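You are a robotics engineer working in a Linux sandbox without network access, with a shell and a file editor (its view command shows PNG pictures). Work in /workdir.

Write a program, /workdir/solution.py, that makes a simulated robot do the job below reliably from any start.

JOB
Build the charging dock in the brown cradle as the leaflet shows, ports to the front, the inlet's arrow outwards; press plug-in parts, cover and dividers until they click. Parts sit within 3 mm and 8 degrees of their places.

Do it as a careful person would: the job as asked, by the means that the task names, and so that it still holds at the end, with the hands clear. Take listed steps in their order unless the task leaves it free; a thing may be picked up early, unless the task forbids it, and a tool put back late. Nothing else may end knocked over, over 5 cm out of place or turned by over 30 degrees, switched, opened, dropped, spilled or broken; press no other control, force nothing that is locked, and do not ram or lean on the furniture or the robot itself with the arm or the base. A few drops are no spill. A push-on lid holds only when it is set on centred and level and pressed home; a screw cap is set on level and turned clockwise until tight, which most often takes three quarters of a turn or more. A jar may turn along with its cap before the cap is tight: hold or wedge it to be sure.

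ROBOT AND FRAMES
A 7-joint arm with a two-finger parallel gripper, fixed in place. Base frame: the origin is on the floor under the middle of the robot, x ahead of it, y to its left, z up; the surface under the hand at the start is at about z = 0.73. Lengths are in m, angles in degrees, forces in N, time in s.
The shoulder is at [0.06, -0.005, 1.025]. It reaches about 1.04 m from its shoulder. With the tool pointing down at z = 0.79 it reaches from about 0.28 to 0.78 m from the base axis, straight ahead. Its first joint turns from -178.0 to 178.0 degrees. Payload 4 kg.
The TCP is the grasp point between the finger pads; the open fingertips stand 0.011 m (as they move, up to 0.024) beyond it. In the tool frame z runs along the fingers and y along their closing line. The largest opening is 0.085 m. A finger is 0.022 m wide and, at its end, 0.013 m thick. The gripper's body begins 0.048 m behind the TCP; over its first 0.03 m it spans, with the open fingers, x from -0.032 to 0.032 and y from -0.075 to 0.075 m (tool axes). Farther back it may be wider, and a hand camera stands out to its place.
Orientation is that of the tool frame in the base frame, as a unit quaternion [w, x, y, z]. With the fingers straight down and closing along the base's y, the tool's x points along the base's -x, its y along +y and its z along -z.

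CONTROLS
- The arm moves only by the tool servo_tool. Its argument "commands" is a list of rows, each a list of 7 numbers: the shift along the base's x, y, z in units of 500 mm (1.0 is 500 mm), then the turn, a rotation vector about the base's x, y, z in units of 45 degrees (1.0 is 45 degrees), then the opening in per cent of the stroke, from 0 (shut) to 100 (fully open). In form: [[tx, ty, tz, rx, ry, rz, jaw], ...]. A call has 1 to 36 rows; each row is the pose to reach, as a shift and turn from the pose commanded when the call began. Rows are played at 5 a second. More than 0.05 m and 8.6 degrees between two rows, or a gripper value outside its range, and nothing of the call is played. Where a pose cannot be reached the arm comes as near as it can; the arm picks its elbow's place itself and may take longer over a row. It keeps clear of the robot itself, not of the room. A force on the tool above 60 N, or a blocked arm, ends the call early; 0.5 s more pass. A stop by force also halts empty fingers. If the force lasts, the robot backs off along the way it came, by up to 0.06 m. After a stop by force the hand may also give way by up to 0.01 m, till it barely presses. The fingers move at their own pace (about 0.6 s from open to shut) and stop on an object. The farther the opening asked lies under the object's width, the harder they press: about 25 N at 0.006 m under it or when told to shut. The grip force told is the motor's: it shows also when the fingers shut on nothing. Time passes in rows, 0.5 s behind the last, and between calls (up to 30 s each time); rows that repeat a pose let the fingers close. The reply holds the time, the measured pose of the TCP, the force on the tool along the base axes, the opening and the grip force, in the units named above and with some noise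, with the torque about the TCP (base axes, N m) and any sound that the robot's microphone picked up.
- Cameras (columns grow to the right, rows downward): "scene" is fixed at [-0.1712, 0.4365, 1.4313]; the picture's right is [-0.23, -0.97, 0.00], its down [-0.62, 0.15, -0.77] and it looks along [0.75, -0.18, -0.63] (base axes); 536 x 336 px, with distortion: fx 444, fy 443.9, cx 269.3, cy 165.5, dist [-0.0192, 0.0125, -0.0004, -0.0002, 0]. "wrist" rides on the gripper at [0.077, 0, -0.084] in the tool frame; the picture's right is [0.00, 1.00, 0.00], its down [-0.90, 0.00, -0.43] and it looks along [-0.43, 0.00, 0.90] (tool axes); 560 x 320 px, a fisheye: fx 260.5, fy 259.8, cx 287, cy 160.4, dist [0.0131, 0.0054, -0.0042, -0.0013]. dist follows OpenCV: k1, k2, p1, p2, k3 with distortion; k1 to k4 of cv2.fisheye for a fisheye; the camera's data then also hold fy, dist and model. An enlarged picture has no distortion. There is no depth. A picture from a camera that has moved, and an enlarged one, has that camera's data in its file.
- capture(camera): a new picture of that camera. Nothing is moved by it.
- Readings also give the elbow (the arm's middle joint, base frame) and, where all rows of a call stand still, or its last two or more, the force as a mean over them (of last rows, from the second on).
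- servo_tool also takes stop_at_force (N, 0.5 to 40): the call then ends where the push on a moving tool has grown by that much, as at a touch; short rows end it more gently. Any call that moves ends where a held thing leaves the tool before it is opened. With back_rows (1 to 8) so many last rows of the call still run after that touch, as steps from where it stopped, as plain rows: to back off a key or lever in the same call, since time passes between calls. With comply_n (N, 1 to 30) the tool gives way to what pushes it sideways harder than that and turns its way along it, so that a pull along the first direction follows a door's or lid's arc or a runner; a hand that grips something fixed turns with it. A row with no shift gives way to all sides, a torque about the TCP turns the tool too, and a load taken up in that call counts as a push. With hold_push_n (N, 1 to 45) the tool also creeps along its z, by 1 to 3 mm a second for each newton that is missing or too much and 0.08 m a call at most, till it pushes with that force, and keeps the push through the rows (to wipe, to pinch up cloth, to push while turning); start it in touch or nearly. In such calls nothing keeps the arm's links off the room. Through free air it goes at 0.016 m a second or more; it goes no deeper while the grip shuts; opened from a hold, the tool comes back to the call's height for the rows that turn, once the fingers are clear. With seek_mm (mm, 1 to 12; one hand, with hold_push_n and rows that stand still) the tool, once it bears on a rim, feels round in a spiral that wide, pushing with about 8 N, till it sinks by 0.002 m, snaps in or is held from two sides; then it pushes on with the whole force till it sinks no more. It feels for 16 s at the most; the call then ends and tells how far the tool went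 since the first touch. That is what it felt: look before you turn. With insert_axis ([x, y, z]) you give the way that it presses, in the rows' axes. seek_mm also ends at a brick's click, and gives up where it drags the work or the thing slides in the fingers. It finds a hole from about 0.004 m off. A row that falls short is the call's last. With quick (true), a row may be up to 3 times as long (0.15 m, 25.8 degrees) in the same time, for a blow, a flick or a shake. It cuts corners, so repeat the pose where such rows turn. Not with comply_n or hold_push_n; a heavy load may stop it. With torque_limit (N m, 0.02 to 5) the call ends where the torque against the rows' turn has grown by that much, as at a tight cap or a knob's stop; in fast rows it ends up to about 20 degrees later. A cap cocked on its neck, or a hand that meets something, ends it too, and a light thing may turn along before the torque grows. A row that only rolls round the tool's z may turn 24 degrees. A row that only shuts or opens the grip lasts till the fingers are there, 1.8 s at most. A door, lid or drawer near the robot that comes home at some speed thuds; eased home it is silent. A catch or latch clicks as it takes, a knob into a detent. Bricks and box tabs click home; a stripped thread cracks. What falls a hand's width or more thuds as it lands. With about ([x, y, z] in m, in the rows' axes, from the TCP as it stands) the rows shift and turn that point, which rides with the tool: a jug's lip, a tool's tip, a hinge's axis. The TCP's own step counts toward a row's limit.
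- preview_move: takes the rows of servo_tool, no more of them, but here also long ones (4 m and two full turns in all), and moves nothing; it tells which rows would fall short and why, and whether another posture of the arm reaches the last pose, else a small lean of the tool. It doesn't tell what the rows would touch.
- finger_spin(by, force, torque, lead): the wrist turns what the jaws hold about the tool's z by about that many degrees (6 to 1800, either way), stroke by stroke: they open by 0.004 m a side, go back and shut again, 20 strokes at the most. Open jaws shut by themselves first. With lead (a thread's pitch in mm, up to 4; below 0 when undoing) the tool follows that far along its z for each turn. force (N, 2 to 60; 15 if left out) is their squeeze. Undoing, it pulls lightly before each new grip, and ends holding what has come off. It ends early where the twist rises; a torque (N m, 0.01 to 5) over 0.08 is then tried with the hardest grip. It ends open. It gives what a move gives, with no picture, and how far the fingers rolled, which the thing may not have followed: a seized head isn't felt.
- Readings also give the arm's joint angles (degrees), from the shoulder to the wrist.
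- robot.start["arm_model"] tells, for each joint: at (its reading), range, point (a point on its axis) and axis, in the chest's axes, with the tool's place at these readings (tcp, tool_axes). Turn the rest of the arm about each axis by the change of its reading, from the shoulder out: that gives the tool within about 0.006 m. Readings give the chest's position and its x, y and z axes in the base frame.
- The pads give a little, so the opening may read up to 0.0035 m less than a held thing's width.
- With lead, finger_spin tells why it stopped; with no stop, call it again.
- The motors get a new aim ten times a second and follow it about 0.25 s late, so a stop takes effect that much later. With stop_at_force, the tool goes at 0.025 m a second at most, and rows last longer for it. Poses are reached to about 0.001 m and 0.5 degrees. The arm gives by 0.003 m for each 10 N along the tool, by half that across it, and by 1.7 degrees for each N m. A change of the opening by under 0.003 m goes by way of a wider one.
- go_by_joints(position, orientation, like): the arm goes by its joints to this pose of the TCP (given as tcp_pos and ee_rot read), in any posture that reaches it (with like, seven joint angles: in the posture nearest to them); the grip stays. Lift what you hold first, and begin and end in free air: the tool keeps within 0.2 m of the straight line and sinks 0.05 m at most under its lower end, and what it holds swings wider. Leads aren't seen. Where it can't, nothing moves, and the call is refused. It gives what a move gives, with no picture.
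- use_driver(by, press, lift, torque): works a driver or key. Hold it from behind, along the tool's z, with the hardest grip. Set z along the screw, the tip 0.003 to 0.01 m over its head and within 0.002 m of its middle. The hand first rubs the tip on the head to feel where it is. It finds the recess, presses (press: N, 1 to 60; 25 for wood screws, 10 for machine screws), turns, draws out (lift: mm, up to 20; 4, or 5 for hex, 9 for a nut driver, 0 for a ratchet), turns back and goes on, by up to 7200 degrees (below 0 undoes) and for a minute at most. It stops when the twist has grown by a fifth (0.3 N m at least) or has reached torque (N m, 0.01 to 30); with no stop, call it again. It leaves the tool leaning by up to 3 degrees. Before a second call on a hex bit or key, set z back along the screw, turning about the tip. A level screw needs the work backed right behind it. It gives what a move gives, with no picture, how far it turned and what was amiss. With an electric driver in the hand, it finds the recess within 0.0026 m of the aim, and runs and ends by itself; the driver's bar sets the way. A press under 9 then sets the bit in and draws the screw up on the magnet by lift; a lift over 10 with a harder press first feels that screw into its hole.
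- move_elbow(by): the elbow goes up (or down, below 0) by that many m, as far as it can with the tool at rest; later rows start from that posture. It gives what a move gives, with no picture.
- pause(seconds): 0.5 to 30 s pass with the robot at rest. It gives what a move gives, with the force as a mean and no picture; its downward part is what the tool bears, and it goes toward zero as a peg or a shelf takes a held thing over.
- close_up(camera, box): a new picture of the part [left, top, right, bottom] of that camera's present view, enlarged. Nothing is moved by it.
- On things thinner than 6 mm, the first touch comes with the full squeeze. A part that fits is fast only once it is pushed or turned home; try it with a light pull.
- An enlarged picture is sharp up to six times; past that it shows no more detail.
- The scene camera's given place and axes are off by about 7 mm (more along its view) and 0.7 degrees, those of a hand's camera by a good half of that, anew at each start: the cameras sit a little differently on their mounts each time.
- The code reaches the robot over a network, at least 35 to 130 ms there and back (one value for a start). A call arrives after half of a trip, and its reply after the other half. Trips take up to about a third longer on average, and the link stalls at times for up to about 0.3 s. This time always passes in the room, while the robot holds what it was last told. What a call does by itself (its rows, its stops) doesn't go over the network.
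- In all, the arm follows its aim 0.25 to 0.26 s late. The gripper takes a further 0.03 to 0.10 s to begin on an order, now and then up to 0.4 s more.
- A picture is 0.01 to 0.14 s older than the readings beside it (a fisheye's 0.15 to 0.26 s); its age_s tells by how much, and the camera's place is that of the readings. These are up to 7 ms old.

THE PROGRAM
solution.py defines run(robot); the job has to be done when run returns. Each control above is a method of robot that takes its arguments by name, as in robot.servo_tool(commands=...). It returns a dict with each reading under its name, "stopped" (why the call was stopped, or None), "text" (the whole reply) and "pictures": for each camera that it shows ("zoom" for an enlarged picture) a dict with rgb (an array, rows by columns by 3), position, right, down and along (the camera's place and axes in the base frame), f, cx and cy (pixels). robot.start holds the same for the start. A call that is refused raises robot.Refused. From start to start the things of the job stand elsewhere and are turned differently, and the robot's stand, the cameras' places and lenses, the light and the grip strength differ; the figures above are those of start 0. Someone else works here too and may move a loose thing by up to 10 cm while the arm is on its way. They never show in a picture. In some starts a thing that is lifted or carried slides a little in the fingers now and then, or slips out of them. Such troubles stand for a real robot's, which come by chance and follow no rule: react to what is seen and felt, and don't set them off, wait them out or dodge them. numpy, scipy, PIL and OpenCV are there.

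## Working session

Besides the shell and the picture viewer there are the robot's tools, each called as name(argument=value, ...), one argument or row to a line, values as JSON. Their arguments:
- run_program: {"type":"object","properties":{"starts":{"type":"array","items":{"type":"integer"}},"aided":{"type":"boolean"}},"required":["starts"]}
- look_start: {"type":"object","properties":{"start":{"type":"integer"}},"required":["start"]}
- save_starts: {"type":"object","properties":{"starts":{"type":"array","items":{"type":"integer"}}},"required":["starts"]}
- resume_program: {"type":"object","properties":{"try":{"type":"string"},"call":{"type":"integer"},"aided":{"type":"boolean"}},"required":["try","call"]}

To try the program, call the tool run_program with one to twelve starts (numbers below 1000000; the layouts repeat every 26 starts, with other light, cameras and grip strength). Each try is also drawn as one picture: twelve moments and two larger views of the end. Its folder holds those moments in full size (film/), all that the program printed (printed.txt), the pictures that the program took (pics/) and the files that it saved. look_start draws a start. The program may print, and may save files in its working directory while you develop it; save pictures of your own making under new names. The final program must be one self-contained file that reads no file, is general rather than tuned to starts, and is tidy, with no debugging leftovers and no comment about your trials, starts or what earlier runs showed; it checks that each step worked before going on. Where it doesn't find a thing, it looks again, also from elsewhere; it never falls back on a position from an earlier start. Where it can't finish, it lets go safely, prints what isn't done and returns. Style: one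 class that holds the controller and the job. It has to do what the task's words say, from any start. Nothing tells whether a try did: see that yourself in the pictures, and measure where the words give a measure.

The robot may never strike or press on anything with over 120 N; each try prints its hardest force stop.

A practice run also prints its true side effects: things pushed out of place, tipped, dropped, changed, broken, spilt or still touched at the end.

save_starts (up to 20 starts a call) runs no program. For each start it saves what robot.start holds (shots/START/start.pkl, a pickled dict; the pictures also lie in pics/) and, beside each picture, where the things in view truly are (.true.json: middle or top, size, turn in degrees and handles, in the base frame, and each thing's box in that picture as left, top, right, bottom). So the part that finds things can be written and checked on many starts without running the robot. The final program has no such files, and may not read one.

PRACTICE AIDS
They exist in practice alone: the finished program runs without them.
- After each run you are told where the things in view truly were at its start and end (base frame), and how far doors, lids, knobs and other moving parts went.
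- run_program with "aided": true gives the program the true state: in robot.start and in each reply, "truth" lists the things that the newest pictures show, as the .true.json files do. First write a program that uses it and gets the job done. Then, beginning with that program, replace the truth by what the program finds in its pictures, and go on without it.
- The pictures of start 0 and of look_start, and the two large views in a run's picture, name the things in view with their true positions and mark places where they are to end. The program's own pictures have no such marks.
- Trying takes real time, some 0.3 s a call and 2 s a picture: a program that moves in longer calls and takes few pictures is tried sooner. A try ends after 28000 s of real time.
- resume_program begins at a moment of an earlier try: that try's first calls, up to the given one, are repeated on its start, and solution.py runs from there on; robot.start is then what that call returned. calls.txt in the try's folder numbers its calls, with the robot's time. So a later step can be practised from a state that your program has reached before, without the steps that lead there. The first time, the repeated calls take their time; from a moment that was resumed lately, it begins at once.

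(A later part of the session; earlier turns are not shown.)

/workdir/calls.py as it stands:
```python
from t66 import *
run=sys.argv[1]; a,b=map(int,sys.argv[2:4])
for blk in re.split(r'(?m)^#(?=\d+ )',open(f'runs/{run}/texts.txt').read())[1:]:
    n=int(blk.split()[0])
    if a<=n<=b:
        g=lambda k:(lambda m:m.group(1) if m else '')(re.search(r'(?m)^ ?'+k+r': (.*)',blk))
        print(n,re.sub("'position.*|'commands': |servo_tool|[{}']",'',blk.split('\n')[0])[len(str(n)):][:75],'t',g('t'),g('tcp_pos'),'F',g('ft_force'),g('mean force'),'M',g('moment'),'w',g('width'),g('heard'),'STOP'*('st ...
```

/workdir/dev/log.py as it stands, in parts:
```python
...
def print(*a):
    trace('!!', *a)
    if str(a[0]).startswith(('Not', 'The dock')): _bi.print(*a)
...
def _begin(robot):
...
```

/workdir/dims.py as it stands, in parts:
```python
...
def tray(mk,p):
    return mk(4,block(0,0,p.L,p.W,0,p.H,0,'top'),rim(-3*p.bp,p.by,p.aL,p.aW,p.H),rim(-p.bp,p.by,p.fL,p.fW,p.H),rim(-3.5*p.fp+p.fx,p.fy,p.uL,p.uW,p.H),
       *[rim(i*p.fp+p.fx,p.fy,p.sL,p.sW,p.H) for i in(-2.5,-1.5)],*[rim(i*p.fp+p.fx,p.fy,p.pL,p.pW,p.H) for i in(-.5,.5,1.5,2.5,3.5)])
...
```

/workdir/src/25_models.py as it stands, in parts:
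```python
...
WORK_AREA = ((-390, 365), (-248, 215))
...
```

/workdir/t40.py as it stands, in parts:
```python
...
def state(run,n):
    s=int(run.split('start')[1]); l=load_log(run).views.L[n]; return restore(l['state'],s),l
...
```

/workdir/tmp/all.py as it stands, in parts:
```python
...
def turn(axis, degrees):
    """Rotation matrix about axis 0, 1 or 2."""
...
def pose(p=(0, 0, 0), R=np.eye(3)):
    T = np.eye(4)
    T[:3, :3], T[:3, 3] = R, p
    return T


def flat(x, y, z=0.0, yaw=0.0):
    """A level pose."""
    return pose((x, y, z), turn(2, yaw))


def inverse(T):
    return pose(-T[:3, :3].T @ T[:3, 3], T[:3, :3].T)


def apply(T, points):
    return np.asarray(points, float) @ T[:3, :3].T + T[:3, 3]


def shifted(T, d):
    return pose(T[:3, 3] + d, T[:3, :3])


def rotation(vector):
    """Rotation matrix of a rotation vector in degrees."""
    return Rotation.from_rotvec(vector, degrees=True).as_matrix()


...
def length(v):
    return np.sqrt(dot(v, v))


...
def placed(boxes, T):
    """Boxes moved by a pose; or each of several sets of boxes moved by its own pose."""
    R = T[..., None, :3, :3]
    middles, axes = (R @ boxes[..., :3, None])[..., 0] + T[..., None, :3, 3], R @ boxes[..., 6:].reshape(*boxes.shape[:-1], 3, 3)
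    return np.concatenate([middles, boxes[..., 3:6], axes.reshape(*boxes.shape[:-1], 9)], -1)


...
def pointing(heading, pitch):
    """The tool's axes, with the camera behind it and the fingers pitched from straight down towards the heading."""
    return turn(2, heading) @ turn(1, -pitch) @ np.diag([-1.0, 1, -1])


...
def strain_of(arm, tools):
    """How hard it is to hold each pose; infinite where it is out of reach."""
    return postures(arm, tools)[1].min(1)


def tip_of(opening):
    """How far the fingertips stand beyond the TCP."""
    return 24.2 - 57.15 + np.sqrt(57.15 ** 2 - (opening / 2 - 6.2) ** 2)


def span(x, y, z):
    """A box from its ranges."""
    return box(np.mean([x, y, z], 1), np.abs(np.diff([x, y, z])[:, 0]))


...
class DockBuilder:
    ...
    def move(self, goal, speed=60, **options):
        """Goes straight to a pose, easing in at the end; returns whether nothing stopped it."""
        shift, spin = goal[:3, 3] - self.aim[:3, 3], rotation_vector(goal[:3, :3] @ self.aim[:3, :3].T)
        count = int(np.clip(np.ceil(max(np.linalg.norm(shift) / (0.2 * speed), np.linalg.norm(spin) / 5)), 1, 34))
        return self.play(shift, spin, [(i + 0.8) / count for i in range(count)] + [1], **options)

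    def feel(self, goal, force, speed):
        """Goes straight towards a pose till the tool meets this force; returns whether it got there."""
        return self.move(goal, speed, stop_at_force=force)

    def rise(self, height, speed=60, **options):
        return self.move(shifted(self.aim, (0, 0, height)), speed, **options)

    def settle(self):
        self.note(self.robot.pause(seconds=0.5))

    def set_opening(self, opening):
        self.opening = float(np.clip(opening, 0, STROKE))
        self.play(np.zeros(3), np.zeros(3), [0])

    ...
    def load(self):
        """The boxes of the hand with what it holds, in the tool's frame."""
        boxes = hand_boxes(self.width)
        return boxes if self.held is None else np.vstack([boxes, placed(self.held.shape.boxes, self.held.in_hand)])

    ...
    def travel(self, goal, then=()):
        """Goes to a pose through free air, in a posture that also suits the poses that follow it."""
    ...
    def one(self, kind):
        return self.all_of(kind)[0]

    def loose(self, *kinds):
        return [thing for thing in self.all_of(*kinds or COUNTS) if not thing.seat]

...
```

```bash
cd /workdir; cat build.sh dev/log.py; tail -32 runs/017_start2/solution.py; cat runs/017_start2/trace.txt | cut -c1-250; python3 calls.py 017_start2 0 30 | tail -14
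```

```text
#!/bin/bash
cd /workdir; cat src/*.py $(for d in "$@"; do echo dev/$d.py; done) > solution.py; python3 -m py_compile solution.py && wc -l solution.py


import pickle, time, re as _re, traceback as _tb, builtins as _bi
np.set_printoptions(suppress=True, linewidth=200, precision=2)
_LOG, _VIEWS, _T0, _B, _STATES = [], [], time.time(), [], {}
_TRACE = open('trace.txt', 'w')
_NAMES = {'dock case':'case','main board':'board','mains inlet':'inlet','insulating wall':'wall','small fan':'fan','fuse carrier':'fuse','heat sink':'sink','blue port module':'blue','orange port module':'orange','dock cover':'cover','teal divider':'divider'}
def trace(*a):
    _bi.print('%4.0f' % (_B[0].reply['t'] if _B else 0), *a, file=_TRACE, flush=True)
def print(*a):
    trace('!!', *a)
    if str(a[0]).startswith(('Not', 'The dock')): _bi.print(*a)
def differ(A, B, frame=None, at=(0, 0, 0)):
    R = (A if frame is None else frame)[:3, :3]
    d = R.T @ (apply(B, at) - apply(A, at)); r = R.T @ rotation_vector(B[:3, :3] @ A[:3, :3].T)
    return '(%.1f %.1f %.1f | %.1f %.1f %.1f)' % (*d, *r)
def true_slide(kind, T, tool):
    c = apply(T, SHAPES[kind].middle)
    xs = [x for x in _WRAP.truth or () if _NAMES.get(x['name']) == kind]
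    if not xs: return None
    x = min(xs, key=lambda x: np.linalg.norm(np.array(x['centre']) * 1000 - c)); e = tool[:3, :3].T @ (np.array(x['centre']) * 1000 - c)
    if np.linalg.norm(e) > 30: return None
    return '%s tilt %d%s' % (e.round(1), x['tilt'], ' SLID' if np.linalg.norm(e) > 1.8 or abs(x['tilt'] - tilt_of(T)) > 3.5 else '')
_snap = DockBuilder.snap
_make_view = make_view
def make_view(rgb, *a, **k):
    v = _make_view(rgb, *a, **k); v.hand = a[5] if len(a) > 5 else NO_BOXES
    return v
def _flush():
    if _VIEWS: _LOG[-1]['items'] = getattr(_VIEWS.pop(), 'items', None)
def _snap2(self, point, size):
    _flush()
    v = _snap(self, point, size)
    _LOG.append(dict(png=cv2.imencode('.jpg', v.rgb, [cv2.IMWRITE_JPEG_QUALITY, 95, cv2.IMWRITE_JPEG_SAMPLING_FACTOR, cv2.IMWRITE_JPEG_SAMPLING_FACTOR_444])[1], tool=v.tool, mount=self.mount, f=v.f, middle=v.middle, distance=v.distance, hand=v.hand,
                     width=self.width, point=point, size=size, joints=self.joints, t=self.reply['t'], truth=_WRAP.truth, call=_WRAP.n, state=_state(self),
                     things=[(t.kind, t.pose, bool(t.seat)) for t in self.things], held=self.held and (self.held.kind, self.held.in_hand)))
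    v.number = len(_LOG) - 1; _VIEWS.append(v)
    return v
DockBuilder.snap = _snap2
_fit_part = DockBuilder.fit_part
def _fit_part2(self, step):
    n = [step is s for s in STEPS].index(True)
    trace('=== step', n, step.kind, 'call', _WRAP.n, 'real %.0f' % (time.time() - _T0))
    _STATES[_WRAP.n] = _state(self)
    if _LOG: _save()
    return _fit_part(self, step)
DockBuilder.fit_part = _fit_part2
_persist = DockBuilder.persist
def _persist2(self, task, *a, tries):
    def guarded(*a):
        try: return task(*a)
        except (Trouble, self.robot.Refused): raise
        except Exception as e:
            trace('CRASH', _tb.format_exc()); raise Trouble(repr(e))
    return _persist(self, guarded, *a, tries=tries)
DockBuilder.persist = _persist2
def _save(**k):
    _flush()
    pickle.dump(dict(views=_LOG, states=_STATES, **k), open('log.pkl', 'wb'))
class _Wrap:
    """Counts calls and writes those in contact to the trace."""
    def __init__(s, robot): s.r = robot; s.start = robot.start; s.Refused = robot.Refused; s.n = 0; s.truth = None; s.texts = open('texts.txt', 'w')
    def __getattr__(s, name):
        def call(**k):
            r = getattr(s.r, name)(**k)
            s.n += 1
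            s.truth = r.get('truth', s.truth)
            _bi.print('#%d' % s.n, name, {a: (len(b), np.round(np.multiply(b[-1], (500, 500, 500, 45, 45, 45, .85)), 1).tolist()) if a == 'commands' else b for a, b in k.items() if a not in ('box',)}, '\n', r.get('text'), file=s.texts, flush=True)
            goal = getattr(_B[0], 'goal', None) if _B else None
            heard = _re.findall('heard: (.*)', r.get('text', ''))
            if 'tcp_pos' in r and name != 'close_up' and (r.get('stopped') or heard or 'short' in r['text'] or 'seek_mm' in k):
                d = goal is not None and (1000 * np.array(r['tcp_pos']) - goal[:3, 3]).round(1)
                why = (r.get('stopped') or '').split(': ', 1)[-1]
                trace('  #%d' % s.n, name[:5], *['%s%s' % (a[:4], b) for a, b in k.items() if a in ('stop_at_force', 'hold_push_n', 'seek_mm')], 'at', d, 'F %.0f' % np.linalg.norm(r['ft_force']), 'w %.1f' % (1000 * r['width']), 'touch' if 'as much as' in why else why[:70], *heard, 'SHORT' * ('short' in r['text']))
            return r
        return call
def _state(b):
    return pickle.dumps({k: v for k, v in dict(vars(b), held=b.held and [t is b.held for t in b.things].index(True), things=[dict(vars(t), shape=None, seat=t.seat and 1 + [t.seat is s for s in STEPS].index(True)) for t in b.things]).items() if k not in ('robot', 'reply', 'lens') and not callable(v)})
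def _begin(robot):
    global _WRAP
    _WRAP = _Wrap(robot)
    if 'wrist' not in robot.start.get('pictures', {}):
        _WRAP.start = dict(_START, **{k: v for k, v in robot.start.items() if k != 'pictures'}, pictures=robot.capture(camera='wrist')['pictures'])
    b = DockBuilder(_WRAP); _B.append(b)
    if 'STATE' in globals():
        import base64
        d = pickle.loads(base64.b64decode(STATE)); keep = {k: getattr(b, k) for k in ('tool', 'aim', 'joints', 'width')}
        blank = vars(b.things[0]); vars(b).update(d); vars(b).update(keep)
        b.things = [Record(**{**blank, **t, 'shape': SHAPES[t['kind']], 'seat': t['seat'] and STEPS[t['seat'] - 1]}) for t in d['things']]
        b.held = None if d['held'] is None else b.things[d['held']]
    return b
def run(robot):
    b = _begin(robot)
    try:
        if 'STATE' in globals():
            b.find_workplace = lambda: None
            _fit = b.fit_part
            b.fit_part = lambda step: None if any(t.seat is step for t in b.things) else _fit(step)
        b.build()
    except Exception:
        trace(_tb.format_exc()); _bi.print(_tb.format_exc()[-300:])
    import resource; trace('end real %.0f cpu %.0f MB %d' % (time.time() - _T0, time.process_time(), resource.getrusage(resource.RUSAGE_SELF).ru_maxrss // 1024))
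    _save()
_START = {'arm_model': {'point': [[0.06, 0.0, -0.1284], [0.0598, -0.0054, 0.0], [0.1688, -0.0162, 0.1797], [0.2749, -0.0156, 0.3615], [0.4333, 0.1108, 0.3122], [0.5153, 0.1725, 0.2862], [0.5152, 0.1727, 0.1187]], 'range': [[-175.0, 175.0], [-126.0, 126.0], [-175.0, 175.0], [2.0, 145.0], [-175.0, 175.0], [-117.0, 117.0], [-175.0, 175.0]]}, 'chest position': [0.0001, 0.0002, 1.0247]}
        d = pickle.loads(base64.b64decode(STATE)); keep = {k: getattr(b, k) for k in ('tool', 'aim', 'joints', 'width')}
        blank = vars(b.things[0]); vars(b).update(d); vars(b).update(keep)
        b.things = [Record(**{**blank, **t, 'shape': SHAPES[t['kind']], 'seat': t['seat'] and STEPS[t['seat'] - 1]}) for t in d['things']]
        b.held = None if d['held'] is None else b.things[d['held']]
    return b
def run(robot):
    b = _begin(robot)
    try:
        if 'STATE' in globals():
            b.find_workplace = lambda: None
            _fit = b.fit_part
            b.fit_part = lambda step: None if any(t.seat is step for t in b.things) else _fit(step)
        b.build()
    except Exception:
        trace(_tb.format_exc()); _bi.print(_tb.format_exc()[-300:])
    trace('end real %.0f' % (time.time() - _T0))
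    _save()
_START = {'arm_model': {'point': [[0.06, 0.0, -0.1284], [0.0598, -0.0054, 0.0], [0.1688, -0.0162, 0.1797], [0.2749, -0.0156, 0.3615], [0.4333, 0.1108, 0.3122], [0.5153, 0.1725, 0.2862], [0.5152, 0.1727, 0.1187]], 'range': [[-175.0, 175.0], [-126.0, 126.0], [-175.0, 175.0], [2.0, 145.0], [-175.0, 175.0], [-117.0, 117.0], [-175.0, 175.0]]}, 'chest position': [0.0001, 0.0002, 1.0247]}


def run(robot):
    b = _begin(robot)
    b.opening = 26.0
    def look(n):
        r = robot.close_up(camera='wrist', box=[227, 130, 347, 250]); cv2.imwrite('w%d.png' % n, r['pictures']['zoom']['rgb'][:, :, ::-1])
        trace([(x['name'][:6], x['centre'], x['yaw'], x['tilt']) for x in r['truth'] if 'divider' in x['name'] or np.linalg.norm(np.array(x['centre']) * 1000 - b.tool[:3, 3]) < 45][:3])
    say = lambda: trace(b.tool[:3, 3], b.reply['ft_force'], b.reply['moment'], b.width)
    b.move(b.aim @ flat(0, -1, 11), 20); say()
    look(0)
    b.set_opening(0); say()
    for n in range(1, 4):
        b.rise(7, 25, stop_at_force=12); say(); look(n)
 985 [390.5 362.  772.5] [1.0, -0.5, 0.4] [0.05, 0.0, 0.01] 26.0
 985 [('blue p', [0.392, 0.364, 0.75], 135.0, 5), ('teal d', [0.469, 0.356, 0.765], -45.0, 0), ('teal d', [0.503, 0.323, 0.765], -45.0, 0)]
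 986 [389.6 361.9 772. ] [-2.3, -1.0, 1.0] [0.41, -0.32, 0.03] 15.4
 988 [390.2 362.9 779. ] [-1.0, 0.7, -1.3] [0.29, -0.19, 0.19] 15.4
 988 [('blue p', [0.391, 0.364, 0.753], 136.0, 4), ('teal d', [0.469, 0.356, 0.766], -45.0, 1), ('teal d', [0.502, 0.323, 0.767], -44.0, 1)]
 988   #4 servo stop12 at False F 2 w 14.2 touch 
 989 [389.7 362.7 782. ] [-2.1, 0.8, 0.4] [0.05, 0.05, 0.05] 14.200000000000001
 989 [('blue p', [0.393, 0.367, 0.751], 136.0, 5), ('teal d', [0.47, 0.359, 0.765], -45.0, 1), ('teal d', [0.504, 0.326, 0.765], -44.0, 0)]
 989   #5 servo stop12 at False F 3 w 14.2 touch 
 990 [389.3 363.2 782. ] [-2.1, -0.2, -1.9] [0.32, -0.59, 0.23] 14.200000000000001
 990 [('blue p', [0.392, 0.366, 0.751], 136.0, 5), ('teal d', [0.469, 0.359, 0.765], -44.0, 0), ('teal d', [0.503, 0.325, 0.765], -44.0, 0)]
1   (4, [1.5, 1.4, -10.9, 0.0, 0.0, 0.0, 26.0])  t 985.2 [0.3905, 0.362, 0.7725] F [1.0, -0.5, 0.4]  M [0.05, 0.0, 0.01] w 0.026  
2   (1, [0.0, 0.0, 0.0, 0.0, 0.0, 0.0, 0.0])  t 986.4 [0.3896, 0.3619, 0.772] F [-2.3, -1.0, 1.0] [-0.95, -0.32, 0.39] M [0.41, -0.32, 0.03] w 0.0154  
3   (3, [0.0, 0.0, 7.0, 0.0, 0.0, 0.0, 0.0]), stop_at_force: 12  t 987.7 [0.3902, 0.3629, 0.779] F [-1.0, 0.7, -1.3]  M [0.29, -0.19, 0.19] w 0.0154  
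4   (3, [0.0, 0.0, 7.0, 0.0, 0.0, 0.0, 0.0]), stop_at_force: 12  t 988.9 [0.3897, 0.3627, 0.782] F [-2.1, 0.8, 0.4]  M [0.05, 0.05, 0.05] w 0.0142  STOP
5   (3, [0.0, 0.0, 7.0, 0.0, 0.0, 0.0, 0.0]), stop_at_force: 12  t 990.0 [0.3893, 0.3632, 0.782] F [-2.1, -0.2, -1.9]  M [0.32, -0.59, 0.23] w 0.0142  STOP
```

save_starts(
  starts=[28,54],
)

```text
shots/28: start.pkl, pics/000_scene.true.json, pics/000_wrist.true.json
shots/54: start.pkl, pics/000_scene.true.json, pics/000_wrist.true.json
```

```bash
cd /workdir; python3 - <<'E'
import pickle
for s in (2,28,54):
    d=pickle.load(open(f'shots/{s}/start.pkl','rb')); print(s,d['pictures']['wrist']['f'],d['tcp_pos'],d.keys())
E
python3 - <<'E'
from t40 import *
for run,n in (('031_start54',62),('030_start28',30)):
    b,l=state(run,n); tray=b.one('tray'); th=[t for t in b.loose('blue') if t.pose[2,2]>0.9][0]
    print(tray.pose.round(3).tolist(),'\n',(inverse(tray.pose)@th.pose).round(2))
E
```

```text
2 260.5 [0.5101, 0.0149, 1.0678] dict_keys(['stopped', 'text', 't', 'tcp_pos', 'ee_rot', 'ft_force', 'moment', 'width', 'gripper_force', 'joint angles', 'elbow', 'chest position', 'chest axes', 'pictures', 'arm_model'])
28 260.5 [0.4592, 0.0293, 1.0587] dict_keys(['stopped', 'text', 't', 'tcp_pos', 'ee_rot', 'ft_force', 'moment', 'width', 'gripper_force', 'joint angles', 'elbow', 'chest position', 'chest axes', 'pictures', 'arm_model'])
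54 260.5 [0.4277, 0.3352, 1.0584] dict_keys(['stopped', 'text', 't', 'tcp_pos', 'ee_rot', 'ft_force', 'moment', 'width', 'gripper_force', 'joint angles', 'elbow', 'chest position', 'chest axes', 'pictures', 'arm_model'])
[[0.707, 0.707, 0.0, 452.697], [-0.707, 0.707, 0.0, 339.123], [0.0, -0.0, 1.0, 729.989], [0.0, 0.0, 0.0, 1.0]] 
 [[ -1.    -0.01  -0.   -61.05]
 [  0.01  -1.    -0.05 -26.24]
 [ -0.    -0.05   1.     7.17]
 [  0.     0.     0.     1.  ]]
[[0.707, 0.708, -0.001, 452.855], [-0.708, 0.707, -0.001, 339.445], [-0.0, 0.001, 1.0, 729.996], [0.0, 0.0, 0.0, 1.0]] 
 [[ -1.    -0.01  -0.   -60.64]
 [  0.01  -1.    -0.07 -25.04]
 [ -0.    -0.07   1.     8.16]
 [  0.     0.     0.     1.  ]]
```

```bash
cd /workdir; cat > dev/wedge.py <<'E'


def run(robot):
    b = _begin(robot); x = robot.start['tcp_pos'][0]; which = PLAN[0 if x > 0.49 else 1 if x > 0.44 else 2]
    tray = flat(452.75, 339.25, 730, -45); b.bench = tray @ flat(110, 125); Ti = inverse(tray)
    b.unseen = placed(span(*WORK_AREA, (0, 50)), b.bench)
    def look(label):
        r = _WRAP.capture(camera='scene'); out = []
        for name, at in (('blue', (-61, -25, 20)), ('insul', (-94, 24, 20)), ('teal', (0, 24, 35))):
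            xs = [t for t in r['truth'] if t['name'].startswith(name)]
            t = min(xs, key=lambda t: length(apply(Ti, np.multiply(t['centre'], 1000)) - at))
            out.append('%s %s y%d t%d' % (name, apply(Ti, np.multiply(t['centre'], 1000)).round(), t['yaw'], t['tilt']))
        _bi.print(which, label, *out, 'F', b.reply['ft_force'], 'M', b.reply['moment'], 'w %.1f' % b.width, bool(b.reply['stopped']), _re.findall('heard: (.*)', b.reply['text']))
    def tool(tip, R, width):
        options = [tray @ pose(np.subtract(tip, tip_of(width) * R[:, 2]), R @ turn(2, k)) for k in (0, 180)]
        return min(options, key=lambda T: strain_of(b.arm, T)[0])
    def about(T, point, axis, angle):
        point = apply(tray, point)
        return pose(point, rotation(angle * tray[:3, axis])) @ pose(-point) @ T
    def come(T, opening):
        b.set_opening(opening); b.travel(shifted(T, (0, 0, 70))); b.move(shifted(T, (0, 0, 25))); b.feel(T, 5, 20); look('there')
    def leave():
        b.rise(40); look('left')
    def shut(to):
        b.set_opening(to); b.settle(); look('shut %g' % to)
    def lift():
        for n in range(3):
            b.rise(5, 20, stop_at_force=8); look('up')
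    if which == 'squeeze':
        come(tool((-61, -36, 12.5), turn(0, 9) @ pointing(0, 0), 44), 50)
        shut(37); shut(33); shut(30); b.set_opening(48); leave()
    if which == 'topple':
        T = tool((-61, -45, 27), pointing(0, 0), 0); come(T, 0)
        for n in range(4):
            b.feel(shifted(b.aim, 4 * tray[:3, 1]), 6, 15); look('push')
        leave()
    if which == 'topple-':
        T = tool((-61, -8, 29), pointing(0, 0), 0); come(T, 0)
        for n in range(4):
            b.feel(shifted(b.aim, -4 * tray[:3, 1]), 6, 15); look('push')
        leave()
    if which in ('tilt', 'tilt-'):
        s = 1 if which == 'tilt' else -1
        come(tool((-61, -26.8, 22), pointing(0, 0), 16), 28); shut(15.5)
        for n in range(3):
            b.move(about(b.aim, (-61, -25.6 + 7 * s, 14), 0, -10 * s), 20); look('tilt')
        lift(); b.set_opening(28); leave()
    if which in ('rock', 'soft'):
        come(tool((-61, -26.8, 20), pointing(90, 0), 18), 28); shut(17)
        for n in range(3 * (which == 'rock')):
            b.move(about(b.aim, (-70, -25.6, 14), 1, -10), 20); look('tilt')
        lift(); b.set_opening(28); leave()
    if which == 'twist':
        come(tool((-61, -26.8, 20), pointing(90, 0), 18), 28); shut(16)
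        for n in range(3):
            b.move(about(b.aim, (-61, -25.6, 14), 2, 7), 20); look('twist')
        lift(); b.set_opening(28); leave()
    if which == 'press':
        come(tool((-61, -30, 36), pointing(0, 0), 0), 0)
        for f in (4, 8, 15):
            b.feel(shifted(b.aim, (0, 0, -8)), f, 10); look('press')
        leave()
E
echo "PLAN=['squeeze','topple','tilt']" > dev/plan.py; ./build.sh log wedge plan
```

```text
2310 solution.py
```

run_program(
  starts=[2,28,54],
  aided=true,
)

```text
start 2: the program ran to its end; ended at 21 s after 18 calls; force stops 0; side effects: none; picture: runs/033_start2/film.png
truly, at the start (base frame, m): dock case middle [0.45, 0.528, 0.738], turned -49.0 degrees; main board middle [0.842, 0.175, 0.739], turned 39.0 degrees; mains inlet middle [0.334, 0.519, 0.743], turned -179.0 degrees; insulating wall middle [0.403, 0.423, 0.751], turned -45.0 degrees; small fan middle [0.274, 0.452, 0.745], turned -102.0 degrees; fuse carrier middle [0.599, 0.397, 0.751], turned 45.0 degrees; heat sink middle [0.279, 0.507, 0.743], turned 167.0 degrees; heat sink middle [0.467, 0.208, 0.743], turned -91.0 degrees; blue port module middle [0.392, 0.364, 0.751], turned 135.0 degrees; orange port module middle [0.388, 0.265, 0.743], turned 110.0 degrees; blue port module middle [0.601, 0.179, 0.738], turned 62.0 degrees; blue port module middle [0.582, 0.372, 0.745], turned 167.0 degrees; orange port module middle [0.542, 0.129, 0.743], turned -165.0 degrees; dock cover middle [0.684, 0.081, 0.748], turned 107.0 degrees; teal divider middle [0.47, 0.356, 0.765], turned -45.0 degrees; teal divider middle [0.503, 0.323, 0.765], turned -45.0 degrees
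truly, at the end (base frame, m): dock case middle [0.45, 0.528, 0.738], turned -49.0 degrees; main board middle [0.842, 0.175, 0.739], turned 39.0 degrees; mains inlet middle [0.334, 0.519, 0.743], turned -179.0 degrees; insulating wall middle [0.403, 0.425, 0.751], turned -45.0 degrees; small fan middle [0.274, 0.452, 0.745], turned -102.0 degrees; fuse carrier middle [0.599, 0.397, 0.751], turned 45.0 degrees; heat sink middle [0.279, 0.507, 0.743], turned 167.0 degrees; heat sink middle [0.467, 0.208, 0.743], turned -91.0 degrees; blue port module middle [0.375, 0.348, 0.752], turned 151.0 degrees; orange port module middle [0.388, 0.265, 0.743], turned 110.0 degrees; blue port module middle [0.601, 0.179, 0.738], turned 62.0 degrees; blue port module middle [0.582, 0.372, 0.745], turned 167.0 degrees; orange port module middle [0.542, 0.129, 0.743], turned -165.0 degrees; dock cover middle [0.684, 0.081, 0.748], turned 107.0 degrees; teal divider middle [0.47, 0.359, 0.765], turned -45.0 degrees; teal divider middle [0.503, 0.325, 0.765], turned -45.0 degrees
squeeze there blue [-60. -25.  21.] y135 t4 insul [-94.  24.  21.] y-45 t0 teal [ 0. 24. 35.] y-45 t0 F [-0.2, 1.4, 0.1] M [0.02, 0.0, -0.02] w 50.5 False []
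squeeze shut 37 blue [-63. -25.  21.] y135 t1 insul [-95.  23.  23.] y-45 t1 teal [-1. 23. 36.] y-45 t1 F [-1.4, -1.9, 5.0] M [0.51, -0.37, -0.03] w 38.5 False []
squeeze shut 33 blue [-63. -25.  22.] y135 t7 insul [-96.  23.  24.] y-45 t2 teal [-2. 23. 37.] y-45 t2 F [-0.8, 1.6, -0.3] M [-0.2, -0.01, 0.04] w 38.7 False []
squeeze shut 30 blue [-62. -44.  25.] y150 t121 insul [-96.  25.  21.] y-45 t0 teal [-2. 26. 35.] y-45 t0 F [-2.0, -2.6, 0.2] M [-0.02, 0.06, -0.02] w 30.7 False []
squeeze left blue [-61. -49.  22.] y151 t90 insul [-96.  25.  21.] y-45 t0 teal [-2. 26. 35.] y-45 t0 F [0.0, -0.5, -0.4] M [0.01, 0.02, -0.02] w 47.8 False []

start 28: the program ran to its end; ended at 18 s after 15 calls; force stops 1, the hardest at 60 N; side effects: none; picture: runs/033_start28/film.png
truly, at the start (base frame, m): dock case middle [0.45, 0.528, 0.738], turned -49.0 degrees; main board middle [0.842, 0.175, 0.739], turned 39.0 degrees; mains inlet middle [0.334, 0.519, 0.743], turned -179.0 degrees; insulating wall middle [0.403, 0.423, 0.751], turned -45.0 degrees; small fan middle [0.274, 0.452, 0.745], turned -102.0 degrees; fuse carrier middle [0.599, 0.397, 0.751], turned 45.0 degrees; heat sink middle [0.279, 0.507, 0.743], turned 167.0 degrees; heat sink middle [0.467, 0.208, 0.743], turned -91.0 degrees; blue port module middle [0.392, 0.364, 0.751], turned 135.0 degrees; orange port module middle [0.388, 0.265, 0.743], turned 110.0 degrees; blue port module middle [0.601, 0.179, 0.738], turned 62.0 degrees; blue port module middle [0.582, 0.372, 0.745], turned 167.0 degrees; orange port module middle [0.542, 0.129, 0.743], turned -165.0 degrees; dock cover middle [0.684, 0.081, 0.748], turned 107.0 degrees; teal divider middle [0.47, 0.356, 0.765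], turned -45.0 degrees; teal divider middle [0.503, 0.323, 0.765], turned -45.0 degrees
truly, at the end (base frame, m): dock case middle [0.45, 0.528, 0.738], turned -49.0 degrees; main board middle [0.842, 0.175, 0.739], turned 39.0 degrees; mains inlet middle [0.334, 0.519, 0.743], turned -179.0 degrees; insulating wall middle [0.401, 0.422, 0.751], turned -45.0 degrees; small fan middle [0.274, 0.452, 0.745], turned -102.0 degrees; fuse carrier middle [0.599, 0.397, 0.751], turned 45.0 degrees; heat sink middle [0.279, 0.507, 0.743], turned 167.0 degrees; heat sink middle [0.467, 0.208, 0.743], turned -91.0 degrees; blue port module middle [0.389, 0.365, 0.751], turned 135.0 degrees; orange port module middle [0.388, 0.265, 0.743], turned 110.0 degrees; blue port module middle [0.601, 0.179, 0.738], turned 62.0 degrees; blue port module middle [0.582, 0.372, 0.745], turned 167.0 degrees; orange port module middle [0.542, 0.129, 0.743], turned -165.0 degrees; dock cover middle [0.684, 0.081, 0.748], turned 107.0 degrees; teal divider middle [0.467, 0.356, 0.765], turned -45.0 degrees; teal divider middle [0.501, 0.323, 0.765], turned -45.0 degrees
topple there blue [-62. -25.  21.] y135 t5 insul [-94.  24.  21.] y-45 t0 teal [ 0. 24. 35.] y-45 t0 F [0.6, -0.3, -0.7] M [-0.02, -0.01, 0.01] w 0.0 True []
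topple push blue [-62. -25.  19.] y135 t6 insul [-94.  24.  21.] y-45 t0 teal [-0. 23. 35.] y-45 t0 F [0.8, -0.3, 2.0] M [-0.03, 0.02, 0.04] w 0.0 True []
topple push blue [-63. -28.  20.] y135 t7 insul [-94.  23.  21.] y-44 t0 teal [-1. 23. 35.] y-45 t0 F [-0.1, -0.7, -0.1] M [0.09, -0.11, -0.04] w 0.0 False []
topple push blue [-63. -26.  19.] y135 t3 insul [-95.  22.  22.] y-45 t0 teal [-1. 23. 35.] y-45 t0 F [-0.5, -0.6, 2.7] M [0.05, -0.04, -0.03] w 0.0 True []
topple push blue [-63. -25.  19.] y135 t5 insul [-94.  25.  22.] y-45 t1 teal [-1. 24. 35.] y-45 t0 F [-1.0, -1.2, 0.8] M [0.08, -0.06, 0.03] w 0.0 False []
topple left blue [-63. -27.  21.] y135 t3 insul [-95.  22.  21.] y-45 t0 teal [-2. 22. 35.] y-45 t0 F [-0.3, -0.1, 0.0] M [-0.01, -0.01, -0.01] w 0.0 False []

start 54: the program ran to its end; ended at 21 s after 23 calls; force stops 0; side effects: dock port is still touched; picture: runs/033_start54/film.png
truly, at the start (base frame, m): dock case middle [0.45, 0.528, 0.738], turned -49.0 degrees; main board middle [0.842, 0.175, 0.739], turned 39.0 degrees; mains inlet middle [0.334, 0.519, 0.743], turned -179.0 degrees; insulating wall middle [0.403, 0.423, 0.751], turned -45.0 degrees; small fan middle [0.274, 0.452, 0.745], turned -102.0 degrees; fuse carrier middle [0.599, 0.397, 0.751], turned 45.0 degrees; heat sink middle [0.279, 0.507, 0.743], turned 167.0 degrees; heat sink middle [0.467, 0.208, 0.743], turned -91.0 degrees; blue port module middle [0.392, 0.364, 0.751], turned 135.0 degrees; orange port module middle [0.388, 0.265, 0.743], turned 110.0 degrees; blue port module middle [0.601, 0.179, 0.738], turned 62.0 degrees; blue port module middle [0.582, 0.372, 0.745], turned 167.0 degrees; orange port module middle [0.542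, 0.129, 0.743], turned -165.0 degrees; dock cover middle [0.684, 0.081, 0.748], turned 107.0 degrees; teal divider middle [0.47, 0.356, 0.765], turned -45.0 degrees; teal divider middle [0.503, 0.323, 0.765], turned -45.0 degrees
truly, at the end (base frame, m): dock case middle [0.45, 0.528, 0.738], turned -49.0 degrees; main board middle [0.842, 0.175, 0.739], turned 39.0 degrees; mains inlet middle [0.334, 0.519, 0.743], turned -179.0 degrees; insulating wall middle [0.412, 0.433, 0.799], turned -47.0 degrees; small fan middle [0.274, 0.452, 0.745], turned -102.0 degrees; fuse carrier middle [0.599, 0.397, 0.751], turned 45.0 degrees; heat sink middle [0.279, 0.507, 0.743], turned 167.0 degrees; heat sink middle [0.467, 0.208, 0.743], turned -91.0 degrees; blue port module middle [0.401, 0.378, 0.814], turned 135.0 degrees; orange port module middle [0.388, 0.265, 0.743], turned 110.0 degrees; blue port module middle [0.601, 0.179, 0.738], turned 62.0 degrees; blue port module middle [0.582, 0.372, 0.745], turned 167.0 degrees; orange port module middle [0.542, 0.129, 0.743], turned -165.0 degrees; dock cover middle [0.684, 0.081, 0.748], turned 107.0 degrees; teal divider middle [0.484, 0.364, 0.802], turned -52.0 degrees; teal divider middle [0.516, 0.33, 0.798], turned -51.0 degrees
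tilt there blue [-60. -25.  21.] y135 t4 insul [-94.  24.  21.] y-45 t0 teal [ 0. 24. 35.] y-45 t0 F [-0.4, 0.3, -1.2] M [0.01, -0.02, -0.04] w 28.1 False []
tilt shut 15.5 blue [-63. -26.  20.] y135 t6 insul [-95.  23.  22.] y-45 t2 teal [-1. 23. 35.] y-45 t1 F [-1.6, -0.2, -0.3] M [-0.05, 0.11, -0.04] w 16.1 False []
tilt tilt blue [-63. -23.  25.] y135 t1 insul [-95.  26.  24.] y-45 t2 teal [-1. 27. 37.] y-45 t3 F [-1.7, -0.4, -0.1] M [0.07, -0.1, -0.01] w 17.8 False []
tilt tilt blue [-63. -18.  33.] y135 t4 insul [-96.  30.  27.] y-45 t8 teal [-2. 33. 39.] y-45 t9 F [0.4, 0.2, -2.0] M [0.02, 0.12, 0.02] w 15.6 True []
tilt tilt blue [-64. -15.  39.] y135 t13 insul [-96.  33.  28.] y-45 t13 teal [-2. 36. 41.] y-45 t13 F [-2.5, -4.9, 14.4] M [0.56, -0.51, 0.03] w 14.2 False []
tilt up blue [-64. -13.  42.] y135 t12 insul [-96.  34.  29.] y-45 t16 teal [-2. 38. 42.] y-45 t16 F [-2.1, -2.6, 11.1] M [0.6, -0.54, 0.04] w 14.7 False []
tilt up blue [-64. -12.  44.] y135 t13 insul [-96.  35.  30.] y-45 t18 teal [-2. 40. 43.] y-45 t18 F [-0.6, -0.1, 7.1] M [0.52, -0.46, 0.0] w 15.4 False []
tilt up blue [-63. -14.  46.] y135 t14 insul [-96.  33.  30.] y-45 t18 teal [-2. 38. 43.] y-44 t19 F [-0.2, 0.3, -3.2] M [0.43, -0.08, 0.0] w 15.9 True []
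tilt left blue [-64.  -9.  84.] y135 t16 insul [-95.  37.  68.] y-48 t24 teal [ 5. 40. 72.] y-51 t28 F [-0.2, -0.3, -5.5] M [0.01, 0.53, -0.14] w 27.9 False []
```

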